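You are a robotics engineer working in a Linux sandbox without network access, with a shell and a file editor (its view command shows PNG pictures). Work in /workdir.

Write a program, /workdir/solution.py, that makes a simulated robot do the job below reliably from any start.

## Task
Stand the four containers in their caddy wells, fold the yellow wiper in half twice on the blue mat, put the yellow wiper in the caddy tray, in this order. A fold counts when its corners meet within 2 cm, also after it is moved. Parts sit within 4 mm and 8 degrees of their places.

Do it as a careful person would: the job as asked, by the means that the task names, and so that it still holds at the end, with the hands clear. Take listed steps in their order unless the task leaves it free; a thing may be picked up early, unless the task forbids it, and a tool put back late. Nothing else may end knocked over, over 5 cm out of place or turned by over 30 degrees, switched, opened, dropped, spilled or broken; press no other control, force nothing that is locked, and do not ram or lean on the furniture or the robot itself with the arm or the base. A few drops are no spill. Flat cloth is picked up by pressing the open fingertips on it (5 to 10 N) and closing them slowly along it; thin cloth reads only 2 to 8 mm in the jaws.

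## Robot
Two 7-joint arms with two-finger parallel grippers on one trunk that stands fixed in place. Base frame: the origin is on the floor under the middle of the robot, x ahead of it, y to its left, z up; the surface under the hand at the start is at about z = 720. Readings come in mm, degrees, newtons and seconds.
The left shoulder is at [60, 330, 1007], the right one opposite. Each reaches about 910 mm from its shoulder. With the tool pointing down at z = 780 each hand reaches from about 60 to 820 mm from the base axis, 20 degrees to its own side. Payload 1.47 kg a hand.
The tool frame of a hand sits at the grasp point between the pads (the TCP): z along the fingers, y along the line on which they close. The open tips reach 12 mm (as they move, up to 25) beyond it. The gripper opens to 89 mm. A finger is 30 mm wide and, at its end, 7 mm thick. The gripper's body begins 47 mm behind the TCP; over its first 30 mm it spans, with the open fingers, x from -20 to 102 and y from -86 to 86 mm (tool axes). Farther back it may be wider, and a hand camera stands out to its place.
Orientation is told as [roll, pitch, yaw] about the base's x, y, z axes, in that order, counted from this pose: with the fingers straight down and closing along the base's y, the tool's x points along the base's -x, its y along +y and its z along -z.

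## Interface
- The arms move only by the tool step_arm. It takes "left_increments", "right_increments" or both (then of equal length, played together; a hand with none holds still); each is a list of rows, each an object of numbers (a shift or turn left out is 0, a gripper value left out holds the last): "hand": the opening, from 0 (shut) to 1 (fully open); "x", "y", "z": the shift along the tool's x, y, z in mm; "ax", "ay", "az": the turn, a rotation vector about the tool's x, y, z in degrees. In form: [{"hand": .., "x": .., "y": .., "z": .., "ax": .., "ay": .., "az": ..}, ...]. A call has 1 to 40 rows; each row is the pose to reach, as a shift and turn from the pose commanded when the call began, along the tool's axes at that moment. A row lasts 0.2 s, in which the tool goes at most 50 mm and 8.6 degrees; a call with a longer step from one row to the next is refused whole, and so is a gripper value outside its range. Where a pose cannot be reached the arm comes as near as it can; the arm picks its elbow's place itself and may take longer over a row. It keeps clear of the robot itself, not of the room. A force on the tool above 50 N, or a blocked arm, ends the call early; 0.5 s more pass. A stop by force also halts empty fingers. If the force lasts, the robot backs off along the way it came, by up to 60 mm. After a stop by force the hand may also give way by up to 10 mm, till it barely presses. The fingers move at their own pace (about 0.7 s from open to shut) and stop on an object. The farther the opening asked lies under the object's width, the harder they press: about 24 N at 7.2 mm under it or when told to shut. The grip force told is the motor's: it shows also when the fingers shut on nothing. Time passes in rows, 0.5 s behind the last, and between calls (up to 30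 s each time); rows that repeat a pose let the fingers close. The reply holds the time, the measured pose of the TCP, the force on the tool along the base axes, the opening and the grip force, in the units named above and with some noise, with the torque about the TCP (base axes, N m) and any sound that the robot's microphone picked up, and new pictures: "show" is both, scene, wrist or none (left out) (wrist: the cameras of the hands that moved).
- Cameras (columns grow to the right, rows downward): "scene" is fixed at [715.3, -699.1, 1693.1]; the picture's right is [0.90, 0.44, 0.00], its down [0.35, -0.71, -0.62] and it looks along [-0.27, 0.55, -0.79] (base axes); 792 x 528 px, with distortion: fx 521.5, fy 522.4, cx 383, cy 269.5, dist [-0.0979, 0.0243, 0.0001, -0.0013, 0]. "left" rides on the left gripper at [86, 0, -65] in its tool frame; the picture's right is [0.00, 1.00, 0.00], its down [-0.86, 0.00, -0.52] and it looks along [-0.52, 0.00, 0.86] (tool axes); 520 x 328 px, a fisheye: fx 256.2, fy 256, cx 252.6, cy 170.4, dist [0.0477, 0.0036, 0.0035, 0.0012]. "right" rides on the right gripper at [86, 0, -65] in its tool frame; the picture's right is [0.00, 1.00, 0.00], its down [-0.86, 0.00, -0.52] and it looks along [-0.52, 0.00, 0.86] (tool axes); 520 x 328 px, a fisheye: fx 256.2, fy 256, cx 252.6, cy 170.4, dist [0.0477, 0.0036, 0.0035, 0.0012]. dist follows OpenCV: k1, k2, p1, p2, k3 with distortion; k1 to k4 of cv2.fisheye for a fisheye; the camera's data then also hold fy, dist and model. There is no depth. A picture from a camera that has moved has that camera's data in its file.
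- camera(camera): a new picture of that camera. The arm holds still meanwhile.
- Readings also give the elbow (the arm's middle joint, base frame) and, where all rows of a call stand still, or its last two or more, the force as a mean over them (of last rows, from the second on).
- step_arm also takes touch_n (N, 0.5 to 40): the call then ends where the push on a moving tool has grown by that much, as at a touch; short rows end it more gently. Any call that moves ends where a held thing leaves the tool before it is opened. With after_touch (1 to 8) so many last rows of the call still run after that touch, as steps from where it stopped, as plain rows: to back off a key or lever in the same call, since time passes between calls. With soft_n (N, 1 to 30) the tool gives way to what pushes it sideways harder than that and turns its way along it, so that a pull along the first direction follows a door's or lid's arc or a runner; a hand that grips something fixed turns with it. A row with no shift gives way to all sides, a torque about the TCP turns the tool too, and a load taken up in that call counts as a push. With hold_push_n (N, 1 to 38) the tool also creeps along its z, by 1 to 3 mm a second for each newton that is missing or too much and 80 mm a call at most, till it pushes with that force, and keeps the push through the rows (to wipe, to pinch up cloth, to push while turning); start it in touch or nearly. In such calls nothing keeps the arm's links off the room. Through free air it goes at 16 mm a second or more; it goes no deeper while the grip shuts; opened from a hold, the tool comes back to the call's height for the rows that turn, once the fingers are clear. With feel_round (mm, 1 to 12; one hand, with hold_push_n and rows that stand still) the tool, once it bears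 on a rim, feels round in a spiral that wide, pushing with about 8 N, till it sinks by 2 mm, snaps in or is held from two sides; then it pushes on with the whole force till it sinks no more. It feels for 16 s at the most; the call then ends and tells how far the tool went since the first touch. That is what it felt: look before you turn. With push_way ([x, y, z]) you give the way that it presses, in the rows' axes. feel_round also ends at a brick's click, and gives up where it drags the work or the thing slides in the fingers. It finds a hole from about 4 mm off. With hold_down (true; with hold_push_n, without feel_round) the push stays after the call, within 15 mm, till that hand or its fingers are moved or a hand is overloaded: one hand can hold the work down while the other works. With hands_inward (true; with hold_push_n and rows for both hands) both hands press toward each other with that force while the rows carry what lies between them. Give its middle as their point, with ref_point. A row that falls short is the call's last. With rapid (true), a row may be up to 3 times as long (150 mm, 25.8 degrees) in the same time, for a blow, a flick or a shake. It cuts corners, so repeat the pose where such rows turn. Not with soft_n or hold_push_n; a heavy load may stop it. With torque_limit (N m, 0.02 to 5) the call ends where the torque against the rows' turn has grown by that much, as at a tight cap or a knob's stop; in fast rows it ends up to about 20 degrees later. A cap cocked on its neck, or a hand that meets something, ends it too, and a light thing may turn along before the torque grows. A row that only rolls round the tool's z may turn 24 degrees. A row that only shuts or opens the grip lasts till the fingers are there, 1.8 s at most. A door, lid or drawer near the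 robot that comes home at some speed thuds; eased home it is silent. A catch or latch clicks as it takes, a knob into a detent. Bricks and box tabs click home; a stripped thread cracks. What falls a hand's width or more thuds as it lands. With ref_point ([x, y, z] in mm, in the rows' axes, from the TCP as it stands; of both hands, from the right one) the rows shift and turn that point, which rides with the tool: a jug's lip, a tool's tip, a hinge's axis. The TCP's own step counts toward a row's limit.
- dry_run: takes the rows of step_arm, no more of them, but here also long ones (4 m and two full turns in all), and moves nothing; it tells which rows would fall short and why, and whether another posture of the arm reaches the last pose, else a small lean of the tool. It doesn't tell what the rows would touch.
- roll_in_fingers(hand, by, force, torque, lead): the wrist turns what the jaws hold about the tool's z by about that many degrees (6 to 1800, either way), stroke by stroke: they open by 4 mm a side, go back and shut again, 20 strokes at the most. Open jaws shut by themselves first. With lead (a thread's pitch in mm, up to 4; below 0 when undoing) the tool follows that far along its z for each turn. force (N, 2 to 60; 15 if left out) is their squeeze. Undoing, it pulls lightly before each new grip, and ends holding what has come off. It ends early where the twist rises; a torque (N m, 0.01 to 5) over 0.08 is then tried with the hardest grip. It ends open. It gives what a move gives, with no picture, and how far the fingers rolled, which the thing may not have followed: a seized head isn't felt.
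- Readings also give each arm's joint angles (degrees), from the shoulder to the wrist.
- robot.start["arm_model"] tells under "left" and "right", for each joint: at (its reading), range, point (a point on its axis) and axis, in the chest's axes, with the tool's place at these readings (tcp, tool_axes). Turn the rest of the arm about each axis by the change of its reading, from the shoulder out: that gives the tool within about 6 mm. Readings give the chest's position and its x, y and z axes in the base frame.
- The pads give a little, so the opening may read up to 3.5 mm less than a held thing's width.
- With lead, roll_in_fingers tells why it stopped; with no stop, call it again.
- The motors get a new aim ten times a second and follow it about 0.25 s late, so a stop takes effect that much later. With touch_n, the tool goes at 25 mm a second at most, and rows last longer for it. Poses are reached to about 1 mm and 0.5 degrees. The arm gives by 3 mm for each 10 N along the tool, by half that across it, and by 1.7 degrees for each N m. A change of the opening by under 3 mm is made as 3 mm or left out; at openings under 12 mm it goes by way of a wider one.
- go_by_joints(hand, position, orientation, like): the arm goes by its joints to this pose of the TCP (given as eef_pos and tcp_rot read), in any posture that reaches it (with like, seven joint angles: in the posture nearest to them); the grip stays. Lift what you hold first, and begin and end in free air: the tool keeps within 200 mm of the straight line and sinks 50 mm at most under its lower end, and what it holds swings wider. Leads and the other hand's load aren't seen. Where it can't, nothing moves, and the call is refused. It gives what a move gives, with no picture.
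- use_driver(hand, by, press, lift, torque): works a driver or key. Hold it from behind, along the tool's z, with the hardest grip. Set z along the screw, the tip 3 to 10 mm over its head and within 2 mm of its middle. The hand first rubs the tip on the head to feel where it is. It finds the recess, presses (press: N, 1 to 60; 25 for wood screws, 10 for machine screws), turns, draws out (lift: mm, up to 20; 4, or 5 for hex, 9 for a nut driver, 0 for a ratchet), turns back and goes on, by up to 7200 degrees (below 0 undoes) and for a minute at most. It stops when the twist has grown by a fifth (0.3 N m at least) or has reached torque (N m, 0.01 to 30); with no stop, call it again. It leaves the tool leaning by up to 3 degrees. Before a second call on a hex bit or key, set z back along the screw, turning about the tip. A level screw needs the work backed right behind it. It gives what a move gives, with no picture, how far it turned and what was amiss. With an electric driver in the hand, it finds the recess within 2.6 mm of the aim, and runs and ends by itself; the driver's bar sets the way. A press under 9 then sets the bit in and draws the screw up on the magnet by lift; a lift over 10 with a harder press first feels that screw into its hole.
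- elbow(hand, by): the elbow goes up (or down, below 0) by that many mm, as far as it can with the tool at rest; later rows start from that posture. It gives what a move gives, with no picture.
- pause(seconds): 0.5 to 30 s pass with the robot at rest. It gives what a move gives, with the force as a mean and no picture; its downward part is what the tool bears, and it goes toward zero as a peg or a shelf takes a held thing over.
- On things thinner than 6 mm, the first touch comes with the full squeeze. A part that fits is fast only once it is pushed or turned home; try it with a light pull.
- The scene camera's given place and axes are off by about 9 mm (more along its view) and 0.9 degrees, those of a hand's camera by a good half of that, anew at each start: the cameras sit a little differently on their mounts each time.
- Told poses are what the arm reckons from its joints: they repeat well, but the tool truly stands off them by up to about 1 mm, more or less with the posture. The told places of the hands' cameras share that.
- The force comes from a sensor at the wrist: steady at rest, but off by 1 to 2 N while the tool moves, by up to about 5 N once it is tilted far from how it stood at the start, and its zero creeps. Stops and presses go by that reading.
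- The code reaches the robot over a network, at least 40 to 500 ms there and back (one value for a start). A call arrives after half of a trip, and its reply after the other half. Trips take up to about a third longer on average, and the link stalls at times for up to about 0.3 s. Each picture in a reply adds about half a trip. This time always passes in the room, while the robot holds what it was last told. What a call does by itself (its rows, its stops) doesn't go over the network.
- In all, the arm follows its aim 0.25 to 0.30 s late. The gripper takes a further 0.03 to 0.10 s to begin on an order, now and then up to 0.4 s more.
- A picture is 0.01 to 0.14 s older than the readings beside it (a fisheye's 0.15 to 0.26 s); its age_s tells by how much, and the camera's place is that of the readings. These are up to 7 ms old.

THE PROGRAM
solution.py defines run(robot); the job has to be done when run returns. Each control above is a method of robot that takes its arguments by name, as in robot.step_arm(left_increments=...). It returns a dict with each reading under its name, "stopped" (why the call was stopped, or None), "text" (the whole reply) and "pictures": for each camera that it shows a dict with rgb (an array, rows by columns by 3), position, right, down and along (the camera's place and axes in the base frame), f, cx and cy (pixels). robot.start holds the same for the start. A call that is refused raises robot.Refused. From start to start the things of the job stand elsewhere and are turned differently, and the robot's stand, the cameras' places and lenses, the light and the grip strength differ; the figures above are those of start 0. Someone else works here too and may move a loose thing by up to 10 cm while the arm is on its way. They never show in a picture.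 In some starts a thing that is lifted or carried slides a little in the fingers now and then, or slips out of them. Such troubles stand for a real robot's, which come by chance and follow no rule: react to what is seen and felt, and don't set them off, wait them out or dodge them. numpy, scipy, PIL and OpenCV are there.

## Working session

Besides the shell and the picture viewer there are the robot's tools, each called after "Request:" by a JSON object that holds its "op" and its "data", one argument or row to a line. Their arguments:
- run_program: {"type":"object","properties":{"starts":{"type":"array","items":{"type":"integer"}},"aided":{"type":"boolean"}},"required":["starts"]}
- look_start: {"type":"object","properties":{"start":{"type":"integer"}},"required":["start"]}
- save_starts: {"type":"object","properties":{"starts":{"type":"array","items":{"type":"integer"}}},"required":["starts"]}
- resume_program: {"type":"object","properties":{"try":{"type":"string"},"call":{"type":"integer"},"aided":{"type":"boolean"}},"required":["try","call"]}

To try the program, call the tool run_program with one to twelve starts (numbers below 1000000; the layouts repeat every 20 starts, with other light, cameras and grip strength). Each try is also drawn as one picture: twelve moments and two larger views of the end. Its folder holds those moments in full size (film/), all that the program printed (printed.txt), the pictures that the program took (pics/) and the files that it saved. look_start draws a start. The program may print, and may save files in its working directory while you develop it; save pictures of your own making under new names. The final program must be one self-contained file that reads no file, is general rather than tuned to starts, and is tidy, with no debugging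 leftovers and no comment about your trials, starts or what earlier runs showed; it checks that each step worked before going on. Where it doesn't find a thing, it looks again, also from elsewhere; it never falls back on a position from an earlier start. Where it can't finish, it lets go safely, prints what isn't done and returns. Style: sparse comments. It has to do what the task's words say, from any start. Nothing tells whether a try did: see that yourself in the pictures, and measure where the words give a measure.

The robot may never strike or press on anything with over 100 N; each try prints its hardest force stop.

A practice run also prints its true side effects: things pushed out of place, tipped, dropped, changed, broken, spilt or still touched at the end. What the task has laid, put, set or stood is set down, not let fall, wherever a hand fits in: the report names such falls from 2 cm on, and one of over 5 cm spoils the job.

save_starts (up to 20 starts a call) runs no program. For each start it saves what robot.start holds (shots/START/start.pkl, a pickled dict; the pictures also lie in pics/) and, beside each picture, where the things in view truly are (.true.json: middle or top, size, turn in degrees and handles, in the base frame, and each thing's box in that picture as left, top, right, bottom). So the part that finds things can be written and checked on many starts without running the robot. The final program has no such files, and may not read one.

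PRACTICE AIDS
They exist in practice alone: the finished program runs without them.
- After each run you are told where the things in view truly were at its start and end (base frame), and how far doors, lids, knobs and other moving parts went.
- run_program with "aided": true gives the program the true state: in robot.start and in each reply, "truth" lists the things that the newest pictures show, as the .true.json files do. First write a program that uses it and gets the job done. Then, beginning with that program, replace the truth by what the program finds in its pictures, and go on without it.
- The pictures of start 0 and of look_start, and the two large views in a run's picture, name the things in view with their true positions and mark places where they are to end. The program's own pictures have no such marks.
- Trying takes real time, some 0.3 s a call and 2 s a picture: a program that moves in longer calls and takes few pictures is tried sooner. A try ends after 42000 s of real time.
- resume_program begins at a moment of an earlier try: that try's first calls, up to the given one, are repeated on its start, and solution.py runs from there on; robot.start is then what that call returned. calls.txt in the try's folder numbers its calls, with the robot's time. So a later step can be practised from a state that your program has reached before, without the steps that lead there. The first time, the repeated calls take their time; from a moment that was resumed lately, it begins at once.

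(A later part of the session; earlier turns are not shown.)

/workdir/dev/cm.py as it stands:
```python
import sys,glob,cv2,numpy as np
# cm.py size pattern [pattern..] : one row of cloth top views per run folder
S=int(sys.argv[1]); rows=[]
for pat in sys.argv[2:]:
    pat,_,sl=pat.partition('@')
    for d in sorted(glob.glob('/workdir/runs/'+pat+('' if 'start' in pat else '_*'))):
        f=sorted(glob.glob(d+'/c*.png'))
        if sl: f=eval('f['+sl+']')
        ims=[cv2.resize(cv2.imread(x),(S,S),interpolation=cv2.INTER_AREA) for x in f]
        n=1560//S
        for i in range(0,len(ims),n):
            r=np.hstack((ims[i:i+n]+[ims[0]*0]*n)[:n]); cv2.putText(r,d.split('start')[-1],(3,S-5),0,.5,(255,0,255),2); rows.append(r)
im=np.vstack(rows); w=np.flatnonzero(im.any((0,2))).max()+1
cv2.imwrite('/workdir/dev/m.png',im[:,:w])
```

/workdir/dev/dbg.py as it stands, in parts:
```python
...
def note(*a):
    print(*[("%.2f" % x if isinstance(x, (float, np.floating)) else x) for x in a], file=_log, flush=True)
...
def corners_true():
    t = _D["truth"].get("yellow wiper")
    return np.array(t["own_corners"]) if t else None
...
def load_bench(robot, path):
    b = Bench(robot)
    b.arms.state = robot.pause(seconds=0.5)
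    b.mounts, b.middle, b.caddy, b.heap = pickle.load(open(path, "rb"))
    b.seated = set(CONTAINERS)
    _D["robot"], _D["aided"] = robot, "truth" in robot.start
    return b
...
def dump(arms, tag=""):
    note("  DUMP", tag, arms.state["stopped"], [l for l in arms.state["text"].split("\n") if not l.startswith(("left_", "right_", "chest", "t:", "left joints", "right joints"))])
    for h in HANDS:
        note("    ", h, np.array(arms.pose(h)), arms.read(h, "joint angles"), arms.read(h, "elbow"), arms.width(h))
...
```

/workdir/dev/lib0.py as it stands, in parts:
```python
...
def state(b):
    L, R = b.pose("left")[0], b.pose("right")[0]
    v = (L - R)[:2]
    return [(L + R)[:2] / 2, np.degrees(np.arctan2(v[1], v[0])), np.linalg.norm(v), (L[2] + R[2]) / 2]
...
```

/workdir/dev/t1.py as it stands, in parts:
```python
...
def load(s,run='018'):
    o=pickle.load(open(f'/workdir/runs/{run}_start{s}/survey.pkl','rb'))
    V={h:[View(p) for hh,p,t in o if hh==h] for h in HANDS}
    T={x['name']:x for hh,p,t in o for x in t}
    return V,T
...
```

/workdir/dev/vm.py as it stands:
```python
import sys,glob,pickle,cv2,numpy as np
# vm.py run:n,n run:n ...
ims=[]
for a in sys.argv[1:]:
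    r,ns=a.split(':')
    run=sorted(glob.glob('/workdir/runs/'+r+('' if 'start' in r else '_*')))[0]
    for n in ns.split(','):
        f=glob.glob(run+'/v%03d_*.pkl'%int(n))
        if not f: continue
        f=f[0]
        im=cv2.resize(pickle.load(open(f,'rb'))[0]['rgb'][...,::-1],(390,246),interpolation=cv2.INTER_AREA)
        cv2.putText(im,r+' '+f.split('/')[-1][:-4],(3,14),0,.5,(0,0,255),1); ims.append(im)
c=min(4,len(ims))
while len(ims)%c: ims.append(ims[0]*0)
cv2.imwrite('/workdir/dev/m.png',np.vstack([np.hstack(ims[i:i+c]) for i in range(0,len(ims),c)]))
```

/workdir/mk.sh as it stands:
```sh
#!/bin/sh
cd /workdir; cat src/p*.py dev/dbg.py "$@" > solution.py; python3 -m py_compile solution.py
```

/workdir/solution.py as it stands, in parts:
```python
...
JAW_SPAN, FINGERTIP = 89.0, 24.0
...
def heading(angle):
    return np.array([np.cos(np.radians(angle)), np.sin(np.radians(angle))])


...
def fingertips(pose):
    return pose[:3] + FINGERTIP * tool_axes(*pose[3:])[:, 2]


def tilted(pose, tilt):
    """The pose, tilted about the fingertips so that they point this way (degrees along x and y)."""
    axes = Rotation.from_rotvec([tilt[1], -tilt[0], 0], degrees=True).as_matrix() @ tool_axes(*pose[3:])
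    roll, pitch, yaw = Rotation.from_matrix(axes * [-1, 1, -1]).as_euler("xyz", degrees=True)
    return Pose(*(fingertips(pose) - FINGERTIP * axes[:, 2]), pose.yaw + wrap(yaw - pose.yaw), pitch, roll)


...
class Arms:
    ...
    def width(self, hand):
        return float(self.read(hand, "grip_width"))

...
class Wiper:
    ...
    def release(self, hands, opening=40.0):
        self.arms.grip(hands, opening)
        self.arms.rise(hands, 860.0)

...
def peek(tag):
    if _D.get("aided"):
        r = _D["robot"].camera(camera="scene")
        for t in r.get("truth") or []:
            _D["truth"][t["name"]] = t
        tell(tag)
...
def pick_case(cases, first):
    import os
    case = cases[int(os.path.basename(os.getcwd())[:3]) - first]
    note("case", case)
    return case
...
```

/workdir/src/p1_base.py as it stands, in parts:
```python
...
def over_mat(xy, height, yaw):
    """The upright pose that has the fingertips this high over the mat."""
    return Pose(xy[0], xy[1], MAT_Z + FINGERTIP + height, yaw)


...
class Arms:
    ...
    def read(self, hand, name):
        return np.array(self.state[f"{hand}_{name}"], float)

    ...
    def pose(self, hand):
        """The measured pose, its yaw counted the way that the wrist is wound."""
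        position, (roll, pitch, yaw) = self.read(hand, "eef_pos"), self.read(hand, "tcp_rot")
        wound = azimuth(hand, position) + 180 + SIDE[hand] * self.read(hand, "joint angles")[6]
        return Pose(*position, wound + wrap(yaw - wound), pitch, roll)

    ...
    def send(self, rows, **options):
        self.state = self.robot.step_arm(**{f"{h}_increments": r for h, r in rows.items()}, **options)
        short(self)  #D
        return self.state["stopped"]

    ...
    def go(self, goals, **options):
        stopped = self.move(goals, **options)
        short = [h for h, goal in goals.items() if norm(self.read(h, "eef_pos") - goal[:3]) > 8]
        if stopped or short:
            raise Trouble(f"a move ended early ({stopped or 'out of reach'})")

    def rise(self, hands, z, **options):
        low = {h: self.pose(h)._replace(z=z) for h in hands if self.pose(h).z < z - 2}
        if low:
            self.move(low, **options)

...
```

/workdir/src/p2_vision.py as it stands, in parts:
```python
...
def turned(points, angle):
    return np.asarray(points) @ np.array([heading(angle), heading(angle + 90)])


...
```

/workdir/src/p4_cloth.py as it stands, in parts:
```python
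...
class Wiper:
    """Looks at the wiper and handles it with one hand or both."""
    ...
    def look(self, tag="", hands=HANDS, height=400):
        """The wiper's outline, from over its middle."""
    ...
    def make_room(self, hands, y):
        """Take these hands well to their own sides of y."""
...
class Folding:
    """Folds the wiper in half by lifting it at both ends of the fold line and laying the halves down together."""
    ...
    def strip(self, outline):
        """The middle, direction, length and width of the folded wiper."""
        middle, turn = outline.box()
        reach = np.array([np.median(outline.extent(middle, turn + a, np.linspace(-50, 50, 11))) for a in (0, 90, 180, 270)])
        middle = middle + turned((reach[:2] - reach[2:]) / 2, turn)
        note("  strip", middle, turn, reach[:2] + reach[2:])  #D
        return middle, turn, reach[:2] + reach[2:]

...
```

Request:
{"op": "resume_program", "data": {
  "try": "050_start4",
  "call": 216,
  "aided": true
}}

```text
start 4: the program ran to its end; ended at 474 s after 35 calls; force stops 0; side effects: none; picture: runs/092_start4/film.png
truly, at the start (base frame, mm): rinse bottle middle [343.0, 574.0, 790.0], turned -36.0 degrees; swab canister middle [376.0, 434.0, 773.0], turned 156.0 degrees; duster can middle [426.0, 246.0, 782.0], turned -12.0 degrees; lens fluid vial middle [636.0, 189.0, 764.0], turned 6.0 degrees; yellow wiper middle [407.0, 59.0, 734.0], its own corners [[439.0, 111.0, 721.0], [511.0, 81.0, 739.0], [327.0, -43.0, 721.0], [357.0, 141.0, 721.0]], 33% lying open; blue mat top [480.0, 70.0, 720.0], turned -90.0 degrees; caddy tray top [420.0, -240.0, 724.0], turned -90.0 degrees; wipe-down caddy middle [456.0, -240.0, 737.0], turned -90.0 degrees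; laser line leaflet middle [791.0, 50.0, 853.0], turned 90.0 degrees
truly, at the end (base frame, mm): rinse bottle middle [561.0, -158.0, 794.0], turned -37.0 degrees; swab canister middle [560.0, -335.0, 777.0], turned 156.0 degrees; duster can middle [561.0, -276.0, 786.0], turned -11.0 degrees; lens fluid vial middle [560.0, -220.0, 768.0], turned 7.0 degrees; yellow wiper middle [418.0, 97.0, 729.0], its own corners [[445.0, 189.0, 721.0], [429.0, 178.0, 721.0], [435.0, 198.0, 721.0], [439.0, 194.0, 721.0]], 26% lying open; blue mat top [480.0, 70.0, 720.0], turned -90.0 degrees; caddy tray top [420.0, -240.0, 724.0], turned -90.0 degrees
```

Request:
{"op": "resume_program", "data": {
  "try": "050_start4",
  "call": 216,
  "aided": true
}}

```text
start 4: the program ran to its end; ended at 482 s after 35 calls; force stops 0; side effects: none; picture: runs/093_start4/film.png
truly, at the start (base frame, mm): rinse bottle middle [343.0, 574.0, 790.0], turned -36.0 degrees; swab canister middle [376.0, 434.0, 773.0], turned 156.0 degrees; duster can middle [426.0, 246.0, 782.0], turned -12.0 degrees; lens fluid vial middle [636.0, 189.0, 764.0], turned 6.0 degrees; yellow wiper middle [407.0, 59.0, 734.0], its own corners [[439.0, 111.0, 721.0], [511.0, 81.0, 739.0], [327.0, -43.0, 721.0], [357.0, 141.0, 721.0]], 33% lying open; blue mat top [480.0, 70.0, 720.0], turned -90.0 degrees; caddy tray top [420.0, -240.0, 724.0], turned -90.0 degrees; wipe-down caddy middle [456.0, -240.0, 737.0], turned -90.0 degrees; laser line leaflet middle [791.0, 50.0, 853.0], turned 90.0 degrees
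truly, at the end (base frame, mm): rinse bottle middle [561.0, -158.0, 794.0], turned -37.0 degrees; swab canister middle [560.0, -335.0, 777.0], turned 156.0 degrees; duster can middle [561.0, -276.0, 786.0], turned -11.0 degrees; lens fluid vial middle [560.0, -220.0, 768.0], turned 7.0 degrees; yellow wiper middle [415.0, 90.0, 729.0], its own corners [[459.0, 181.0, 721.0], [440.0, 169.0, 721.0], [424.0, 194.0, 721.0], [442.0, 171.0, 727.0]], 27% lying open; blue mat top [480.0, 70.0, 720.0], turned -90.0 degrees; caddy tray top [420.0, -240.0, 724.0], turned -90.0 degrees
```

Request:
{"op": "resume_program", "data": {
  "try": "050_start4",
  "call": 216,
  "aided": true
}}

```text
start 4: the program ran to its end; ended at 472 s after 35 calls; force stops 0; side effects: none; picture: runs/094_start4/film.png
truly, at the start (base frame, mm): rinse bottle middle [343.0, 574.0, 790.0], turned -36.0 degrees; swab canister middle [376.0, 434.0, 773.0], turned 156.0 degrees; duster can middle [426.0, 246.0, 782.0], turned -12.0 degrees; lens fluid vial middle [636.0, 189.0, 764.0], turned 6.0 degrees; yellow wiper middle [407.0, 59.0, 734.0], its own corners [[439.0, 111.0, 721.0], [511.0, 81.0, 739.0], [327.0, -43.0, 721.0], [357.0, 141.0, 721.0]], 33% lying open; blue mat top [480.0, 70.0, 720.0], turned -90.0 degrees; caddy tray top [420.0, -240.0, 724.0], turned -90.0 degrees; wipe-down caddy middle [456.0, -240.0, 737.0], turned -90.0 degrees; laser line leaflet middle [791.0, 50.0, 853.0], turned 90.0 degrees
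truly, at the end (base frame, mm): rinse bottle middle [561.0, -158.0, 794.0], turned -37.0 degrees; swab canister middle [560.0, -335.0, 777.0], turned 156.0 degrees; duster can middle [561.0, -276.0, 786.0], turned -11.0 degrees; lens fluid vial middle [560.0, -220.0, 768.0], turned 7.0 degrees; yellow wiper middle [414.0, 96.0, 729.0], its own corners [[444.0, 187.0, 721.0], [424.0, 179.0, 721.0], [442.0, 190.0, 722.0], [450.0, 181.0, 722.0]], 25% lying open; blue mat top [480.0, 70.0, 720.0], turned -90.0 degrees; caddy tray top [420.0, -240.0, 724.0], turned -90.0 degrees
```

Request:
{"op": "resume_program", "data": {
  "try": "050_start4",
  "call": 216,
  "aided": true
}}

```text
start 4: the program ran to its end; ended at 483 s after 35 calls; force stops 0; side effects: none; picture: runs/095_start4/film.png
truly, at the start (base frame, mm): rinse bottle middle [343.0, 574.0, 790.0], turned -36.0 degrees; swab canister middle [376.0, 434.0, 773.0], turned 156.0 degrees; duster can middle [426.0, 246.0, 782.0], turned -12.0 degrees; lens fluid vial middle [636.0, 189.0, 764.0], turned 6.0 degrees; yellow wiper middle [407.0, 59.0, 734.0], its own corners [[439.0, 111.0, 721.0], [511.0, 81.0, 739.0], [327.0, -43.0, 721.0], [357.0, 141.0, 721.0]], 33% lying open; blue mat top [480.0, 70.0, 720.0], turned -90.0 degrees; caddy tray top [420.0, -240.0, 724.0], turned -90.0 degrees; wipe-down caddy middle [456.0, -240.0, 737.0], turned -90.0 degrees; laser line leaflet middle [791.0, 50.0, 853.0], turned 90.0 degrees
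truly, at the end (base frame, mm): rinse bottle middle [561.0, -158.0, 794.0], turned -37.0 degrees; swab canister middle [560.0, -335.0, 777.0], turned 156.0 degrees; duster can middle [561.0, -276.0, 786.0], turned -11.0 degrees; lens fluid vial middle [560.0, -220.0, 768.0], turned 7.0 degrees; yellow wiper middle [411.0, 85.0, 733.0], its own corners [[428.0, 163.0, 721.0], [398.0, 160.0, 739.0], [449.0, 162.0, 730.0], [452.0, 151.0, 728.0]], 23% lying open; blue mat top [480.0, 70.0, 720.0], turned -90.0 degrees; caddy tray top [420.0, -240.0, 724.0], turned -90.0 degrees
```

```bash
cd /workdir; cat runs/09[2-5]*/log.txt | grep -v "once\|298.5"; python3 dev/vm.py 092:2,3,4,4 093:2,3,4,4 094:2,3,4,4 095:2,3,4,4; python3 -c "
import cv2; im=cv2.imread('dev/m.png'); cv2.imwrite('dev/m.png', im[:,:1170])"
```

```text
case {'inset': 36, 'pitch': 18, 'splay': 8, 'clamp': 38.0}
  pinch 52.00 {'right': (5.2, 2.6, 746.9)}
  T tent [[342,120,721],[347,122,724],[580,184,722],[577,181,721]] d [6,241,4,243,246,237] 0.39
  T clamped 6.1 [[361,134,721],[367,136,723],[559,186,722],[559,183,721]] d [7,198,3,204,205,198] 0.35
  T fold hang [[419,158,782],[419,146,785],[463,173,782],[454,168,779]] d [12,52,11,37,46,42] 0.11
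  T v4 twice [[445,189,721],[429,178,721],[435,198,721],[439,194,721]] d [19,21,6,8,13,19] 0.26
  strip [420.5  96.1] 36.80 [150.5 147. ]
case {'inset': 30, 'pitch': 22, 'tent': 42, 'splay': 6, 'clamp': 44.0, 'opening': 60.0}
  pinch 60.00 {'right': (4.9, 2.7, 746.8)}
  T tent [[346,109,721],[353,111,723],[570,178,722],[566,174,721]] d [8,227,6,229,234,222] 0.37
  T clamped 8.1 [[357,121,721],[372,124,723],[546,184,722],[545,179,721]] d [15,184,5,197,199,182] 0.33
  T fold hang [[444,153,770],[435,132,792],[458,158,792],[457,142,790]] d [32,35,16,26,27,24] 0.11
  T v4 twice [[459,181,721],[440,169,721],[424,194,721],[442,171,727]] d [22,30,30,21,37,7] 0.27
  strip [414.7  89.9] 35.93 [153.5 149. ]
case {'inset': 30, 'pitch': 15, 'tent': 62, 'tilt': 10, 'splay': 6, 'clamp': 40.0}
  pinch 52.00 {'right': (4.1, 23.8, 746.6)}
  T tent [[348,122,721],[353,125,724],[572,184,722],[568,179,721]] d [7,227,6,227,232,222] 0.36
  T clamped 4.9 [[365,136,721],[374,137,723],[556,185,722],[555,181,721]] d [9,188,4,195,197,186] 0.33
  T fold hang [[430,157,781],[421,145,798],[454,152,778],[452,148,776]] d [23,39,5,24,25,38] 0.12
  T v4 twice [[444,187,721],[424,179,721],[442,190,722],[450,181,722]] d [22,21,12,9,4,26] 0.25
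  strip [419.6  95.5] 34.86 [155.5 139. ]
case {'inset': 18, 'pitch': 25, 'tent': 45, 'clamp': 44.0, 'opening': 80.0, 'splay': 4}
  pinch 80.00 {'right': (3.5, 24.1, 746.9)}
  T tent [[350,107,721],[355,109,724],[569,173,722],[565,168,721]] d [6,223,6,223,229,218] 0.35
  T clamped 5.5 [[367,126,721],[376,129,723],[548,178,722],[545,173,721]] d [10,179,6,184,188,175] 0.32
  T fold hang [[454,165,781],[447,155,798],[459,149,794],[458,140,794]] d [21,14,9,28,21,19] 0.13
  T v4 twice [[428,163,721],[398,160,739],[449,162,730],[452,151,728]] d [35,52,12,28,23,56] 0.23
  strip [414.2  83.9] 34.26 [157. 139.]
```

View /workdir/dev/m.png

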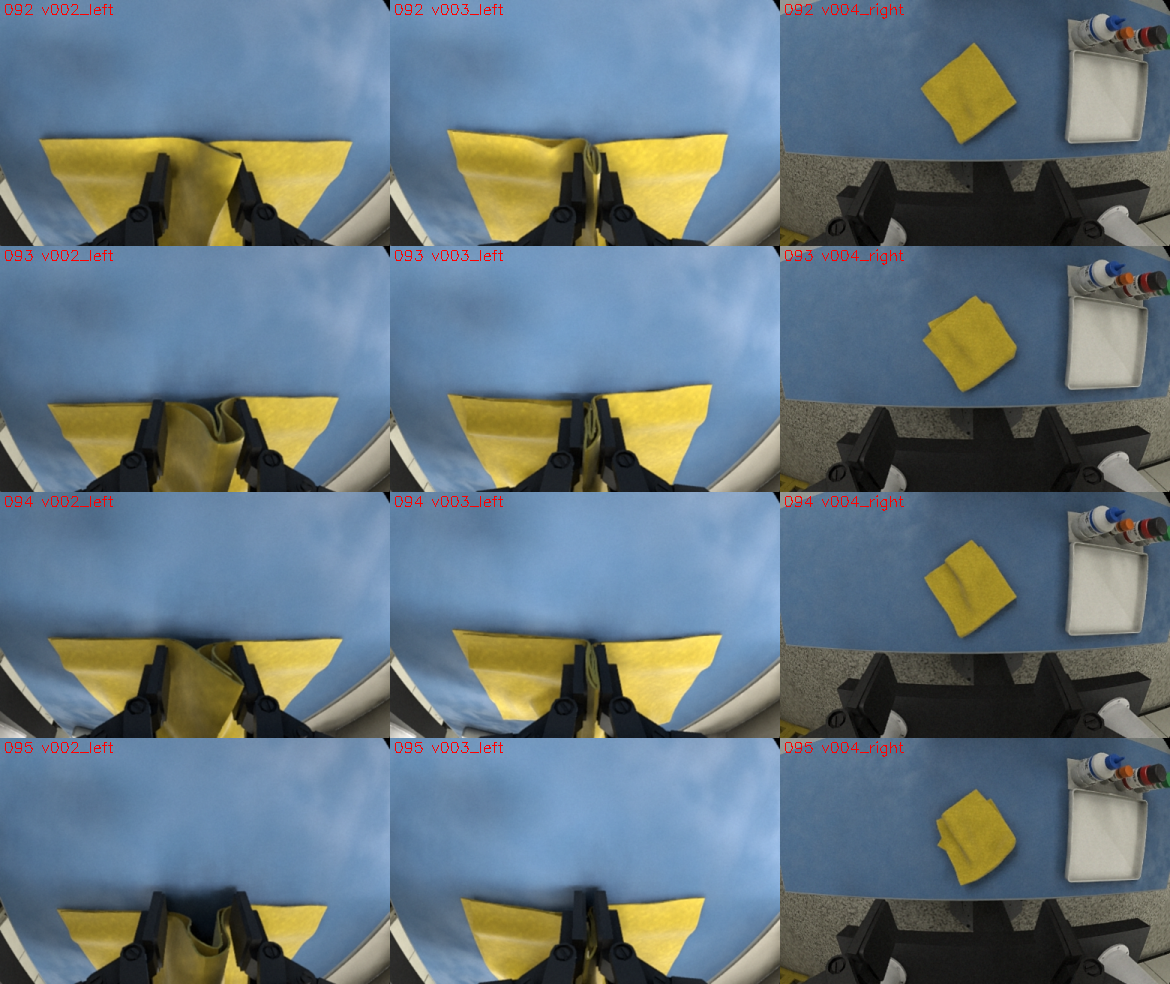

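```bash
cd /workdir && ls runs | grep 044; python3 - <<'E'
import glob,cv2,numpy as np
ims=[]
for d in sorted(glob.glob('runs/044_*')):
    f=sorted(glob.glob(d+'/c[0-9]*.png'))
    if f:
        im=cv2.resize(cv2.imread(f[0])[45:405,45:405],(260,260),interpolation=cv2.INTER_AREA); cv2.putText(im,d.split('start')[-1],(3,255),0,.5,(255,0,255),2); ims.append(im)
while len(ims)%6: ims.append(ims[0]*0)
cv2.imwrite('dev/m.png',np.vstack([np.hstack(ims[i:i+6]) for i in range(0,len(ims),6)]))
E
for d in runs/044_*; do echo $d $(tail -1 $d/calls.txt); done
```

```text
044_start0
044_start1
044_start10
044_start11
044_start13
044_start2
044_start3
044_start5
044_start6
044_start7
044_start8
044_start9
runs/044_start0 443 868.2 s go_by_joints
runs/044_start1 348 768.1 s go_by_joints
runs/044_start10 391 768.2 s go_by_joints
runs/044_start11 342 636.6 s go_by_joints
runs/044_start13 447 860.8 s go_by_joints
runs/044_start2 464 1079.5 s go_by_joints
runs/044_start3 437 816.6 s go_by_joints
runs/044_start5 441 896.3 s go_by_joints
runs/044_start6 311 625.4 s go_by_joints
runs/044_start7 458 819.7 s go_by_joints
runs/044_start8 430 835.5 s go_by_joints
runs/044_start9 429 779.9 s go_by_joints
```

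View /workdir/dev/m.png

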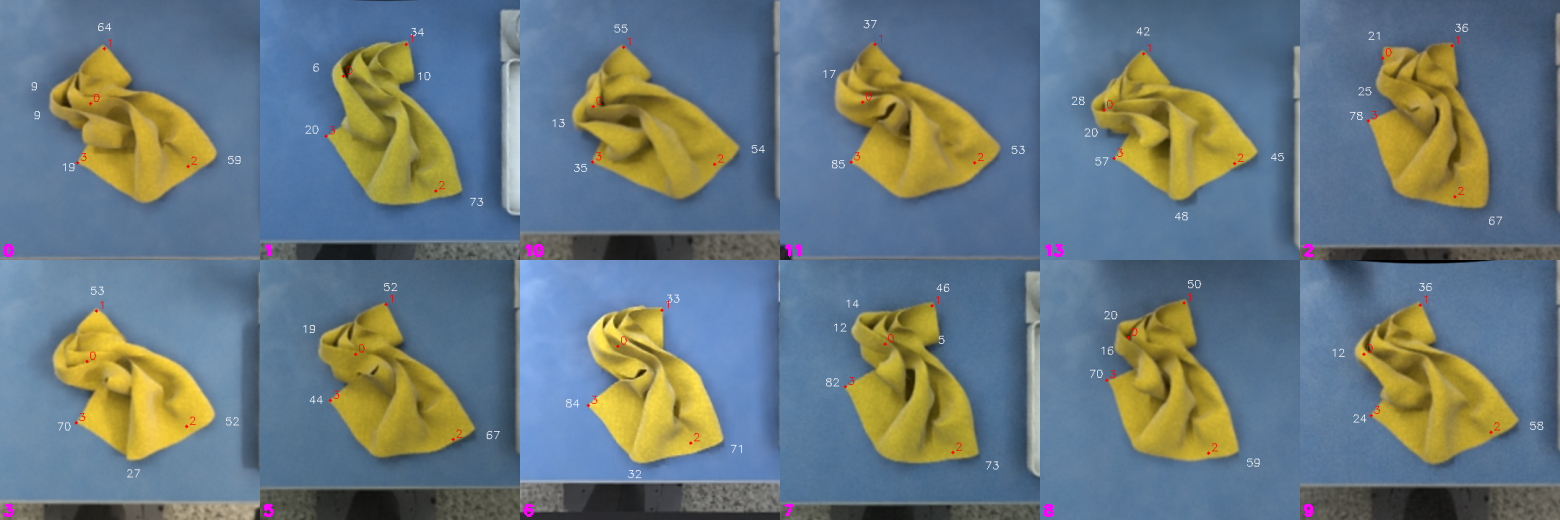

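```bash
cd /workdir && python3 dev/cm.py 130 "044_*@0:12"; python3 - <<'E'
import glob,cv2,numpy as np
rows=[]
for d in sorted(glob.glob('/workdir/runs/044_*'))[:9]:
    f=sorted(glob.glob(d+'/c[0-9]*.png'))[:11]
    ims=[cv2.resize(cv2.imread(x),(140,140),interpolation=cv2.INTER_AREA) for x in f]
    if ims: rows.append(np.hstack((ims+[ims[0]*0]*11)[:11]))
cv2.imwrite('/workdir/dev/m.png',np.vstack(rows))
E
```

```text
Traceback (most recent call last):
  File "/workdir/dev/cm.py", line 13, in <module>
    im=np.vstack(rows); w=np.flatnonzero(im.any((0,2))).max()+1
ValueError: need at least one array to concatenate
```

View /workdir/dev/m.png

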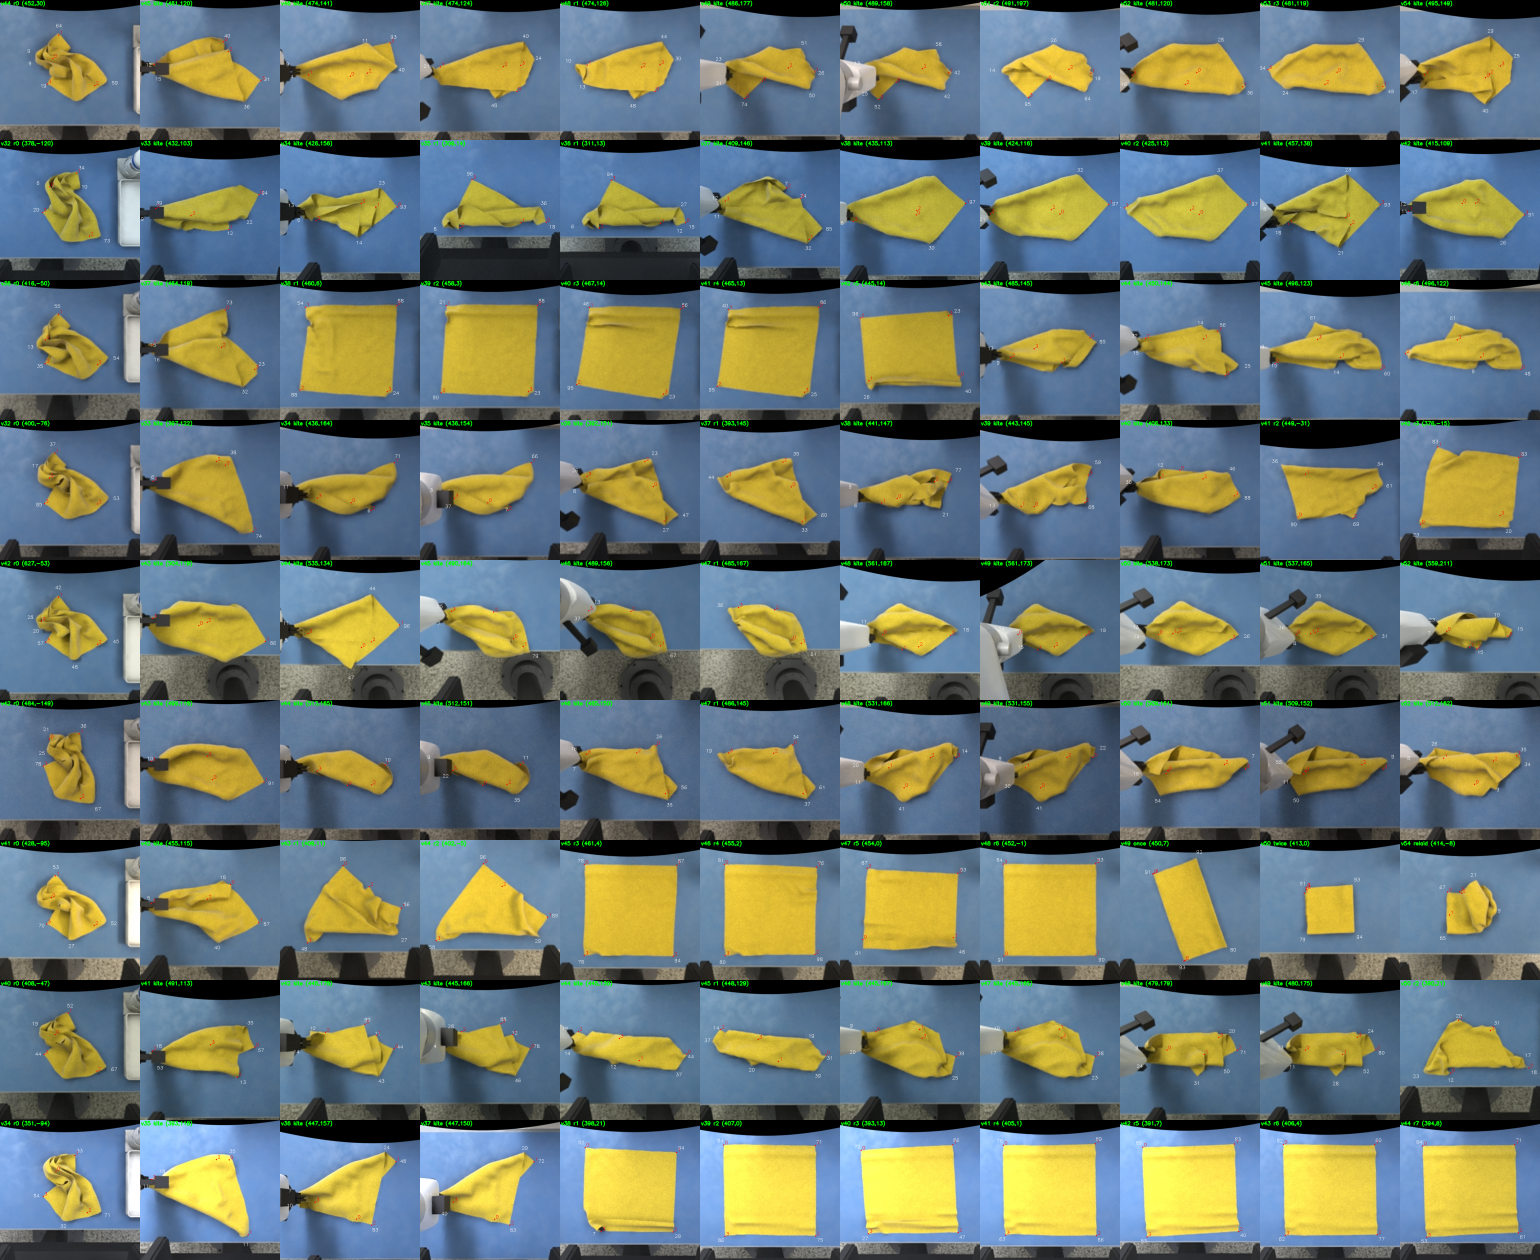

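```bash
cd /workdir && cat > dev/m5.py <<'E'
def run(robot):
    b = load_bench(robot, "/workdir/runs/022_start4/bench.pkl"); arms = b.arms
    w = Wiper(b); f = Folding(w); w.spot = np.array([455., 100.])
    try:
        o = w.look("twice"); mid, turn, size = f.strip(o)
        note(turned(corners_true()[:, :2] - mid, -turn))
        w.make_room(["right"], 150)
        hand = "left"
        for push in (2, 5):
          for u in (90, 70, 62, 54, 44, 36, 25):
            spot = mid + turned([u + 7, 35], turn)
            arms.go({hand: over_mat(spot, 14, turn + 90)}, opening=0)
            arms.go({hand: over_mat(spot, 5, turn + 90)})
            t = arms.state["t"]
            arms.send({hand: [{"z": 0.0}] * 6}, hold_push_n=push)
            note("probe", push, u, arms.pose(hand).z, arms.read(hand, "force"), arms.state["t"] - t)
            arms.rise([hand], 758)
        note(arms.state["text"][:600])
        w.look("after")
    except Exception as t:
        import traceback; note("TROUBLE", traceback.format_exc()[-400:]); dump(b.arms)
E
./mk.sh dev/m5.py; ls runs/050_start4 | head -30 | tr '\n' ' '; python3 - <<'E'
import glob,json
out=[]
for s in range(20):
    f=glob.glob('/workdir/shots/%d/pics/*scene*.true.json'%s)
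    if not f: continue
    T=json.load(open(f[0])); T=T if isinstance(T,list) else T.get('things',T)
    d={t['name']:t for t in T}
    m=d['blue mat']; c=d['yellow wiper']
    out.append((s,[int(x) for x in (m.get('top') or m.get('centre'))[:2]],[int(x) for x in c['centre'][:2]]))
print(out)
E
```

```text
calls.txt film film.png log.txt pics printed.txt solution.py [(0, [480, 20], [467, 45]), (1, [430, -80], [400, -111]), (2, [530, -130], [505, -146]), (3, [480, -80], [445, -79]), (4, [480, 70], [407, 59]), (5, [480, -30], [429, -39]), (6, [430, -80], [373, -86]), (7, [480, -30], [453, -56]), (8, [430, 20], [450, 49]), (9, [480, 20], [424, 18]), (10, [480, -30], [430, -32]), (11, [430, -80], [420, -60]), (12, [580, -80], [501, -25]), (13, [630, -30], [642, -35]), (14, [430, 70], [399, 60]), (15, [480, -30], [467, -33]), (16, [430, 20], [390, 19]), (17, [530, -30], [460, -71]), (18, [430, -80], [376, -117]), (19, [430, -130], [387, -151])]
```

Request:
{"op": "resume_program", "data": {
  "try": "083_start4",
  "call": 245,
  "aided": true
}}

```text
start 4: the program ran to its end; ended at 538 s after 67 calls; force stops 0; side effects: none; picture: runs/096_start4/film.png
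truly, at the start (base frame, mm): rinse bottle middle [343.0, 574.0, 790.0], turned -36.0 degrees; swab canister middle [376.0, 434.0, 773.0], turned 156.0 degrees; duster can middle [426.0, 246.0, 782.0], turned -12.0 degrees; lens fluid vial middle [636.0, 189.0, 764.0], turned 6.0 degrees; yellow wiper middle [407.0, 59.0, 734.0], its own corners [[439.0, 111.0, 721.0], [511.0, 81.0, 739.0], [327.0, -43.0, 721.0], [357.0, 141.0, 721.0]], 33% lying open; blue mat top [480.0, 70.0, 720.0], turned -90.0 degrees; caddy tray top [420.0, -240.0, 724.0], turned -90.0 degrees; wipe-down caddy middle [456.0, -240.0, 737.0], turned -90.0 degrees; laser line leaflet middle [791.0, 50.0, 853.0], turned 90.0 degrees
truly, at the end (base frame, mm): rinse bottle middle [561.0, -158.0, 794.0], turned -37.0 degrees; swab canister middle [560.0, -335.0, 777.0], turned 156.0 degrees; duster can middle [561.0, -276.0, 786.0], turned -11.0 degrees; lens fluid vial middle [560.0, -220.0, 768.0], turned 7.0 degrees; yellow wiper middle [434.0, 104.0, 725.0], its own corners [[471.0, 198.0, 721.0], [436.0, 198.0, 721.0], [476.0, 199.0, 722.0], [478.0, 194.0, 721.0]], 29% lying open; blue mat top [480.0, 70.0, 720.0], turned -90.0 degrees; caddy tray top [420.0, -240.0, 724.0], turned -90.0 degrees
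```

```bash
cd /workdir; cat runs/096*/log.txt
```

```text
  T v1 twice [[471,198,721],[435,198,721],[476,199,722],[478,193,721]] d [36,41,6,9,5,43] 0.28
  strip [436.9 102.8] 27.89 [156.  157.5]
[[74.7 68.2]
 [42.9 85.1]
 [79.6 66.8]
 [78.5 60.5]]
probe 2 90 744.50 [-0.1  0.6  2.1] 1.90
probe 2 70 748.10 [-0.5  0.9  2.7] 1.90
probe 2 62 748.60 [-0.9  0.7  2.5] 2.00
probe 2 54 749.40 [-0.1  0.8  1.2] 1.90
probe 2 44 749.00 [-0.2  0.8  2.2] 1.90
probe 2 36 749.10 [0.1 0.9 1.9] 2.00
probe 2 25 749.10 [-0.3  0.4  2.2] 2.00
probe 5 90 744.70 [-1.9  1.4  4.9] 1.90
probe 5 70 748.20 [-0.8  0.2  4.2] 2.00
probe 5 62 748.40 [-0.5  1.2  4.5] 1.90
probe 5 54 748.60 [-0.7  0.6  4.7] 2.00
probe 5 44 748.60 [-0.7  0.8  5.2] 2.00
probe 5 36 748.60 [-1.2  1.1  4.9] 1.90
probe 5 25 748.90 [0.4 0.6 4.6] 1.90
t: 529.6
left_eef_pos: [448.8, 148.3, 755.4]
left_tcp_rot: [-0.1, 0.3, 117.8]
left_force: [0.1, 0.5, -0.6]
left_wrist_torque: [-0.09, 0.02, -0.01]
left_grip_width: 0.0
left_gripper_force: 18.6
left_joint angles: [148.1, -28.4, -126.0, 135.1, -42.3, 34.5, -6.8]
left_elbow: [224.0, 382.0, 1250.0]
right_eef_pos: [400.0, -199.3, 981.6]
right_tcp_rot: [0.1, -0.1, -180.0]
right_force: [-0.1, 0.1, 0.3]
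right_wrist_torque: [-0.01, -0.01, 0.0]
right_grip_width: 88.7
right_gripper_force: 0.1
right_joint angles: [-39.8, -35.6, 50.8, 133.7, 28.0, 72.9, -3.8]
right_elbow: [-24.1, -206.9, 1265.0]
left joint
  T v2 after [[471,198,721],[436,198,721],[476,199,722],[478,194,721]] d [35,40,5,8,5,42] 0.29
```

```bash
cd /workdir && cat > dev/m5.py <<'E'
CASES = [dict(kind="brake", n=2), dict(kind="hang")]
def run(robot):
    case = pick_case(CASES, 97)
    b = load_bench(robot, "/workdir/runs/022_start4/bench.pkl"); arms = b.arms
    w = Wiper(b); f = Folding(w); w.spot = np.array([455., 100.])
    try:
        mid, turn, size = np.array([436.9, 102.8]), 27.89, np.array([156, 157.5])
        heads = turn + 180 - 360; u = heading(heads); v = heading(turn + 90)
        edge = mid + size[0] / 2 * u
        depth, opening = 28, 46
        openings = [opening] * 4 + list(np.arange(opening - 6, 13, -6)) + [0.0]
        poses = [over_mat(edge - (depth - max(x, 8) / 2) * u + 15 * v, 9, heads + 270) for x in openings]
        arms.go({"left": over_mat(mid - 130 * u + 130 * v, 130, turn + 180)}, opening=0, speed=240)
        for z, speed in ((860.0, 240), (775.0, 200), (poses[0].z, 80)):
            arms.go({"right": poses[0]._replace(z=z)}, opening=openings[0], speed=speed)
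        arms.send({"right": [dict(row, hand=x / JAW_SPAN) for row, x in zip(arms.rows("right", poses), openings)]}, hold_push_n=5)
        peek("scoop %.1f" % arms.width("right"))
        spot = fingertips(poses[-1])[:2]
        def go(ahead, h, lean, speed=60):
            arms.go({"right": tilted(over_mat(spot + ahead * u, h, heads + 270), -lean * u)}, speed=speed)
        if case["kind"] == "brake":
            go(5, 12, 30)
            P = tilted(over_mat(spot - 85 * u + 20 * v, 12, turn + 180), 20 * u)
            arms.go({"left": P._replace(z=800)}); arms.go({"left": P}, speed=80)
            arms.send({"left": [{"z": 0.0}] * 5}, hold_push_n=case["n"], hold_down=True)
            note(np.array(arms.pose("left")), arms.read("left", "force"))
            go(80, 12, 30, 35)
            peek("braked %.1f" % arms.width("right"))
            arms.rise(["left"], 860)
        else:
            go(-40, 80, 0); go(-60, 160, 0); peek("hang")
            for back, h, lean in ((200, 130, 0), (170, 88, 10), (110, 78, 25), (0, 14, 35)):
                go(60 - back, h, lean, 80)
        w.release(["right"], 22)
        w.spot = mid + 60 * u
        w.look("after")
    except Exception as t:
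        import traceback; note("TROUBLE", traceback.format_exc()[-400:]); dump(b.arms)
E
./mk.sh dev/m5.py; grep -n "def first" -A8 runs/050_start4/solution.py
```

```text
1456:    def first(self, tips, path):
1457-        left, right = (tips[1] + tips[2]) / 2, (tips[0] + tips[3]) / 2
1458-        take = Pair(*(left + right) / 2, bearing(left - right), norm(left - right) - 2 * PINCH_IN, TOUCH_Z, 180, 180)
1459-        centre = take._replace(x=max(450, self.wiper.near_edge + 200), y=self.wiper.lane, line=15)
1460-        self.wiper.pinch(pair_poses(take), (44.0,), 8)
1461-        self.fold(1, shifted(centre, 62), path)
1462-
1463-    def strip(self, outline):
1464-        """The middle, direction, length and width of the folded wiper."""
```

Request:
{"op": "resume_program", "data": {
  "try": "083_start4",
  "call": 245,
  "aided": true
}}

```text
start 4: the program ran to its end; ended at 465 s after 12 calls; force stops 0; side effects: wk wiper is still touched; picture: runs/097_start4/film.png
truly, at the start (base frame, mm): rinse bottle middle [343.0, 574.0, 790.0], turned -36.0 degrees; swab canister middle [376.0, 434.0, 773.0], turned 156.0 degrees; duster can middle [426.0, 246.0, 782.0], turned -12.0 degrees; lens fluid vial middle [636.0, 189.0, 764.0], turned 6.0 degrees; yellow wiper middle [407.0, 59.0, 734.0], its own corners [[439.0, 111.0, 721.0], [511.0, 81.0, 739.0], [327.0, -43.0, 721.0], [357.0, 141.0, 721.0]], 33% lying open; blue mat top [480.0, 70.0, 720.0], turned -90.0 degrees; caddy tray top [420.0, -240.0, 724.0], turned -90.0 degrees; wipe-down caddy middle [456.0, -240.0, 737.0], turned -90.0 degrees; laser line leaflet middle [791.0, 50.0, 853.0], turned 90.0 degrees
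truly, at the end (base frame, mm): rinse bottle middle [561.0, -158.0, 794.0], turned -37.0 degrees; swab canister middle [560.0, -335.0, 777.0], turned 156.0 degrees; duster can middle [561.0, -276.0, 786.0], turned -11.0 degrees; lens fluid vial middle [560.0, -220.0, 768.0], turned 7.0 degrees; yellow wiper middle [396.0, 86.0, 727.0], its own corners [[445.0, 180.0, 721.0], [410.0, 179.0, 721.0], [439.0, 180.0, 730.0], [448.0, 177.0, 722.0]], 26% lying open; blue mat top [480.0, 70.0, 720.0], turned -90.0 degrees; caddy tray top [420.0, -240.0, 724.0], turned -90.0 degrees; wipe-down caddy middle [456.0, -240.0, 737.0], turned -90.0 degrees; laser line leaflet middle [791.0, 50.0, 853.0], turned 90.0 degrees
```

Request:
{"op": "resume_program", "data": {
  "try": "083_start4",
  "call": 245,
  "aided": true
}}

```text
start 4: the program ran to its end; ended at 480 s after 21 calls; force stops 0; side effects: none; picture: runs/098_start4/film.png
truly, at the start (base frame, mm): rinse bottle middle [343.0, 574.0, 790.0], turned -36.0 degrees; swab canister middle [376.0, 434.0, 773.0], turned 156.0 degrees; duster can middle [426.0, 246.0, 782.0], turned -12.0 degrees; lens fluid vial middle [636.0, 189.0, 764.0], turned 6.0 degrees; yellow wiper middle [407.0, 59.0, 734.0], its own corners [[439.0, 111.0, 721.0], [511.0, 81.0, 739.0], [327.0, -43.0, 721.0], [357.0, 141.0, 721.0]], 33% lying open; blue mat top [480.0, 70.0, 720.0], turned -90.0 degrees; caddy tray top [420.0, -240.0, 724.0], turned -90.0 degrees; wipe-down caddy middle [456.0, -240.0, 737.0], turned -90.0 degrees; laser line leaflet middle [791.0, 50.0, 853.0], turned 90.0 degrees
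truly, at the end (base frame, mm): rinse bottle middle [561.0, -158.0, 794.0], turned -37.0 degrees; swab canister middle [560.0, -335.0, 777.0], turned 156.0 degrees; duster can middle [561.0, -276.0, 786.0], turned -11.0 degrees; lens fluid vial middle [560.0, -220.0, 768.0], turned 7.0 degrees; yellow wiper middle [386.0, 82.0, 726.0], its own corners [[421.0, 179.0, 721.0], [398.0, 173.0, 721.0], [419.0, 179.0, 723.0], [423.0, 175.0, 722.0]], 27% lying open; blue mat top [480.0, 70.0, 720.0], turned -90.0 degrees; caddy tray top [420.0, -240.0, 724.0], turned -90.0 degrees
```

```bash
cd /workdir; cat runs/09[78]*/log.txt
```

```text
case {'kind': 'brake', 'n': 2}
  T scoop 3.5 [[471,200,721],[435,199,721],[476,200,722],[479,196,721]] d [36,41,5,9,5,44] 0.26
[454.5 151.7 751.7 207.9 -19.8   0. ] [-0.5  0.8  3.1]
TROUBLE   File "solution.py", line 1657, in go
    arms.go({"right": tilted(over_mat(spot + ahead * u, h, heads + 270), -lean * u)}, speed=speed)
    ~~~~~~~^^^^^^^^^^^^^^^^^^^^^^^^^^^^^^^^^^^^^^^^^^^^^^^^^^^^^^^^^^^^^^^^^^^^^^^^^^^^^^^^^^^^^^^
  File "solution.py", line 228, in go
    raise Trouble(f"a move ended early ({stopped or 'out of reach'})")
<run_path>.Trouble: a move ended early (out of reach)

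  DUMP  None []
     left [439.7 140.7 751.3 206.3 -22.   -0.1] [ 155.1  -33.6 -134.6  124.1  -10.7   48.    53.2] [ 250.   377.1 1231. ] 0.00
     right [310.3  55.  758.4 118.   -0.5 -31.6] [-46.8 -45.7 123.6 136.6 105.9   9.   49.3] [ -65.1 -132.1 1191. ] 4.30
case {'kind': 'hang'}
  T scoop 6.4 [[473,198,721],[436,198,721],[478,199,722],[480,194,721]] d [37,42,5,8,5,44] 0.26
  T hang [[402,156,740],[393,147,757],[416,171,747],[418,165,743]] d [21,35,7,19,22,34] 0.07
  T v1 after [[421,179,721],[398,173,721],[419,179,723],[423,175,722]] d [24,22,6,5,3,25] 0.27
```

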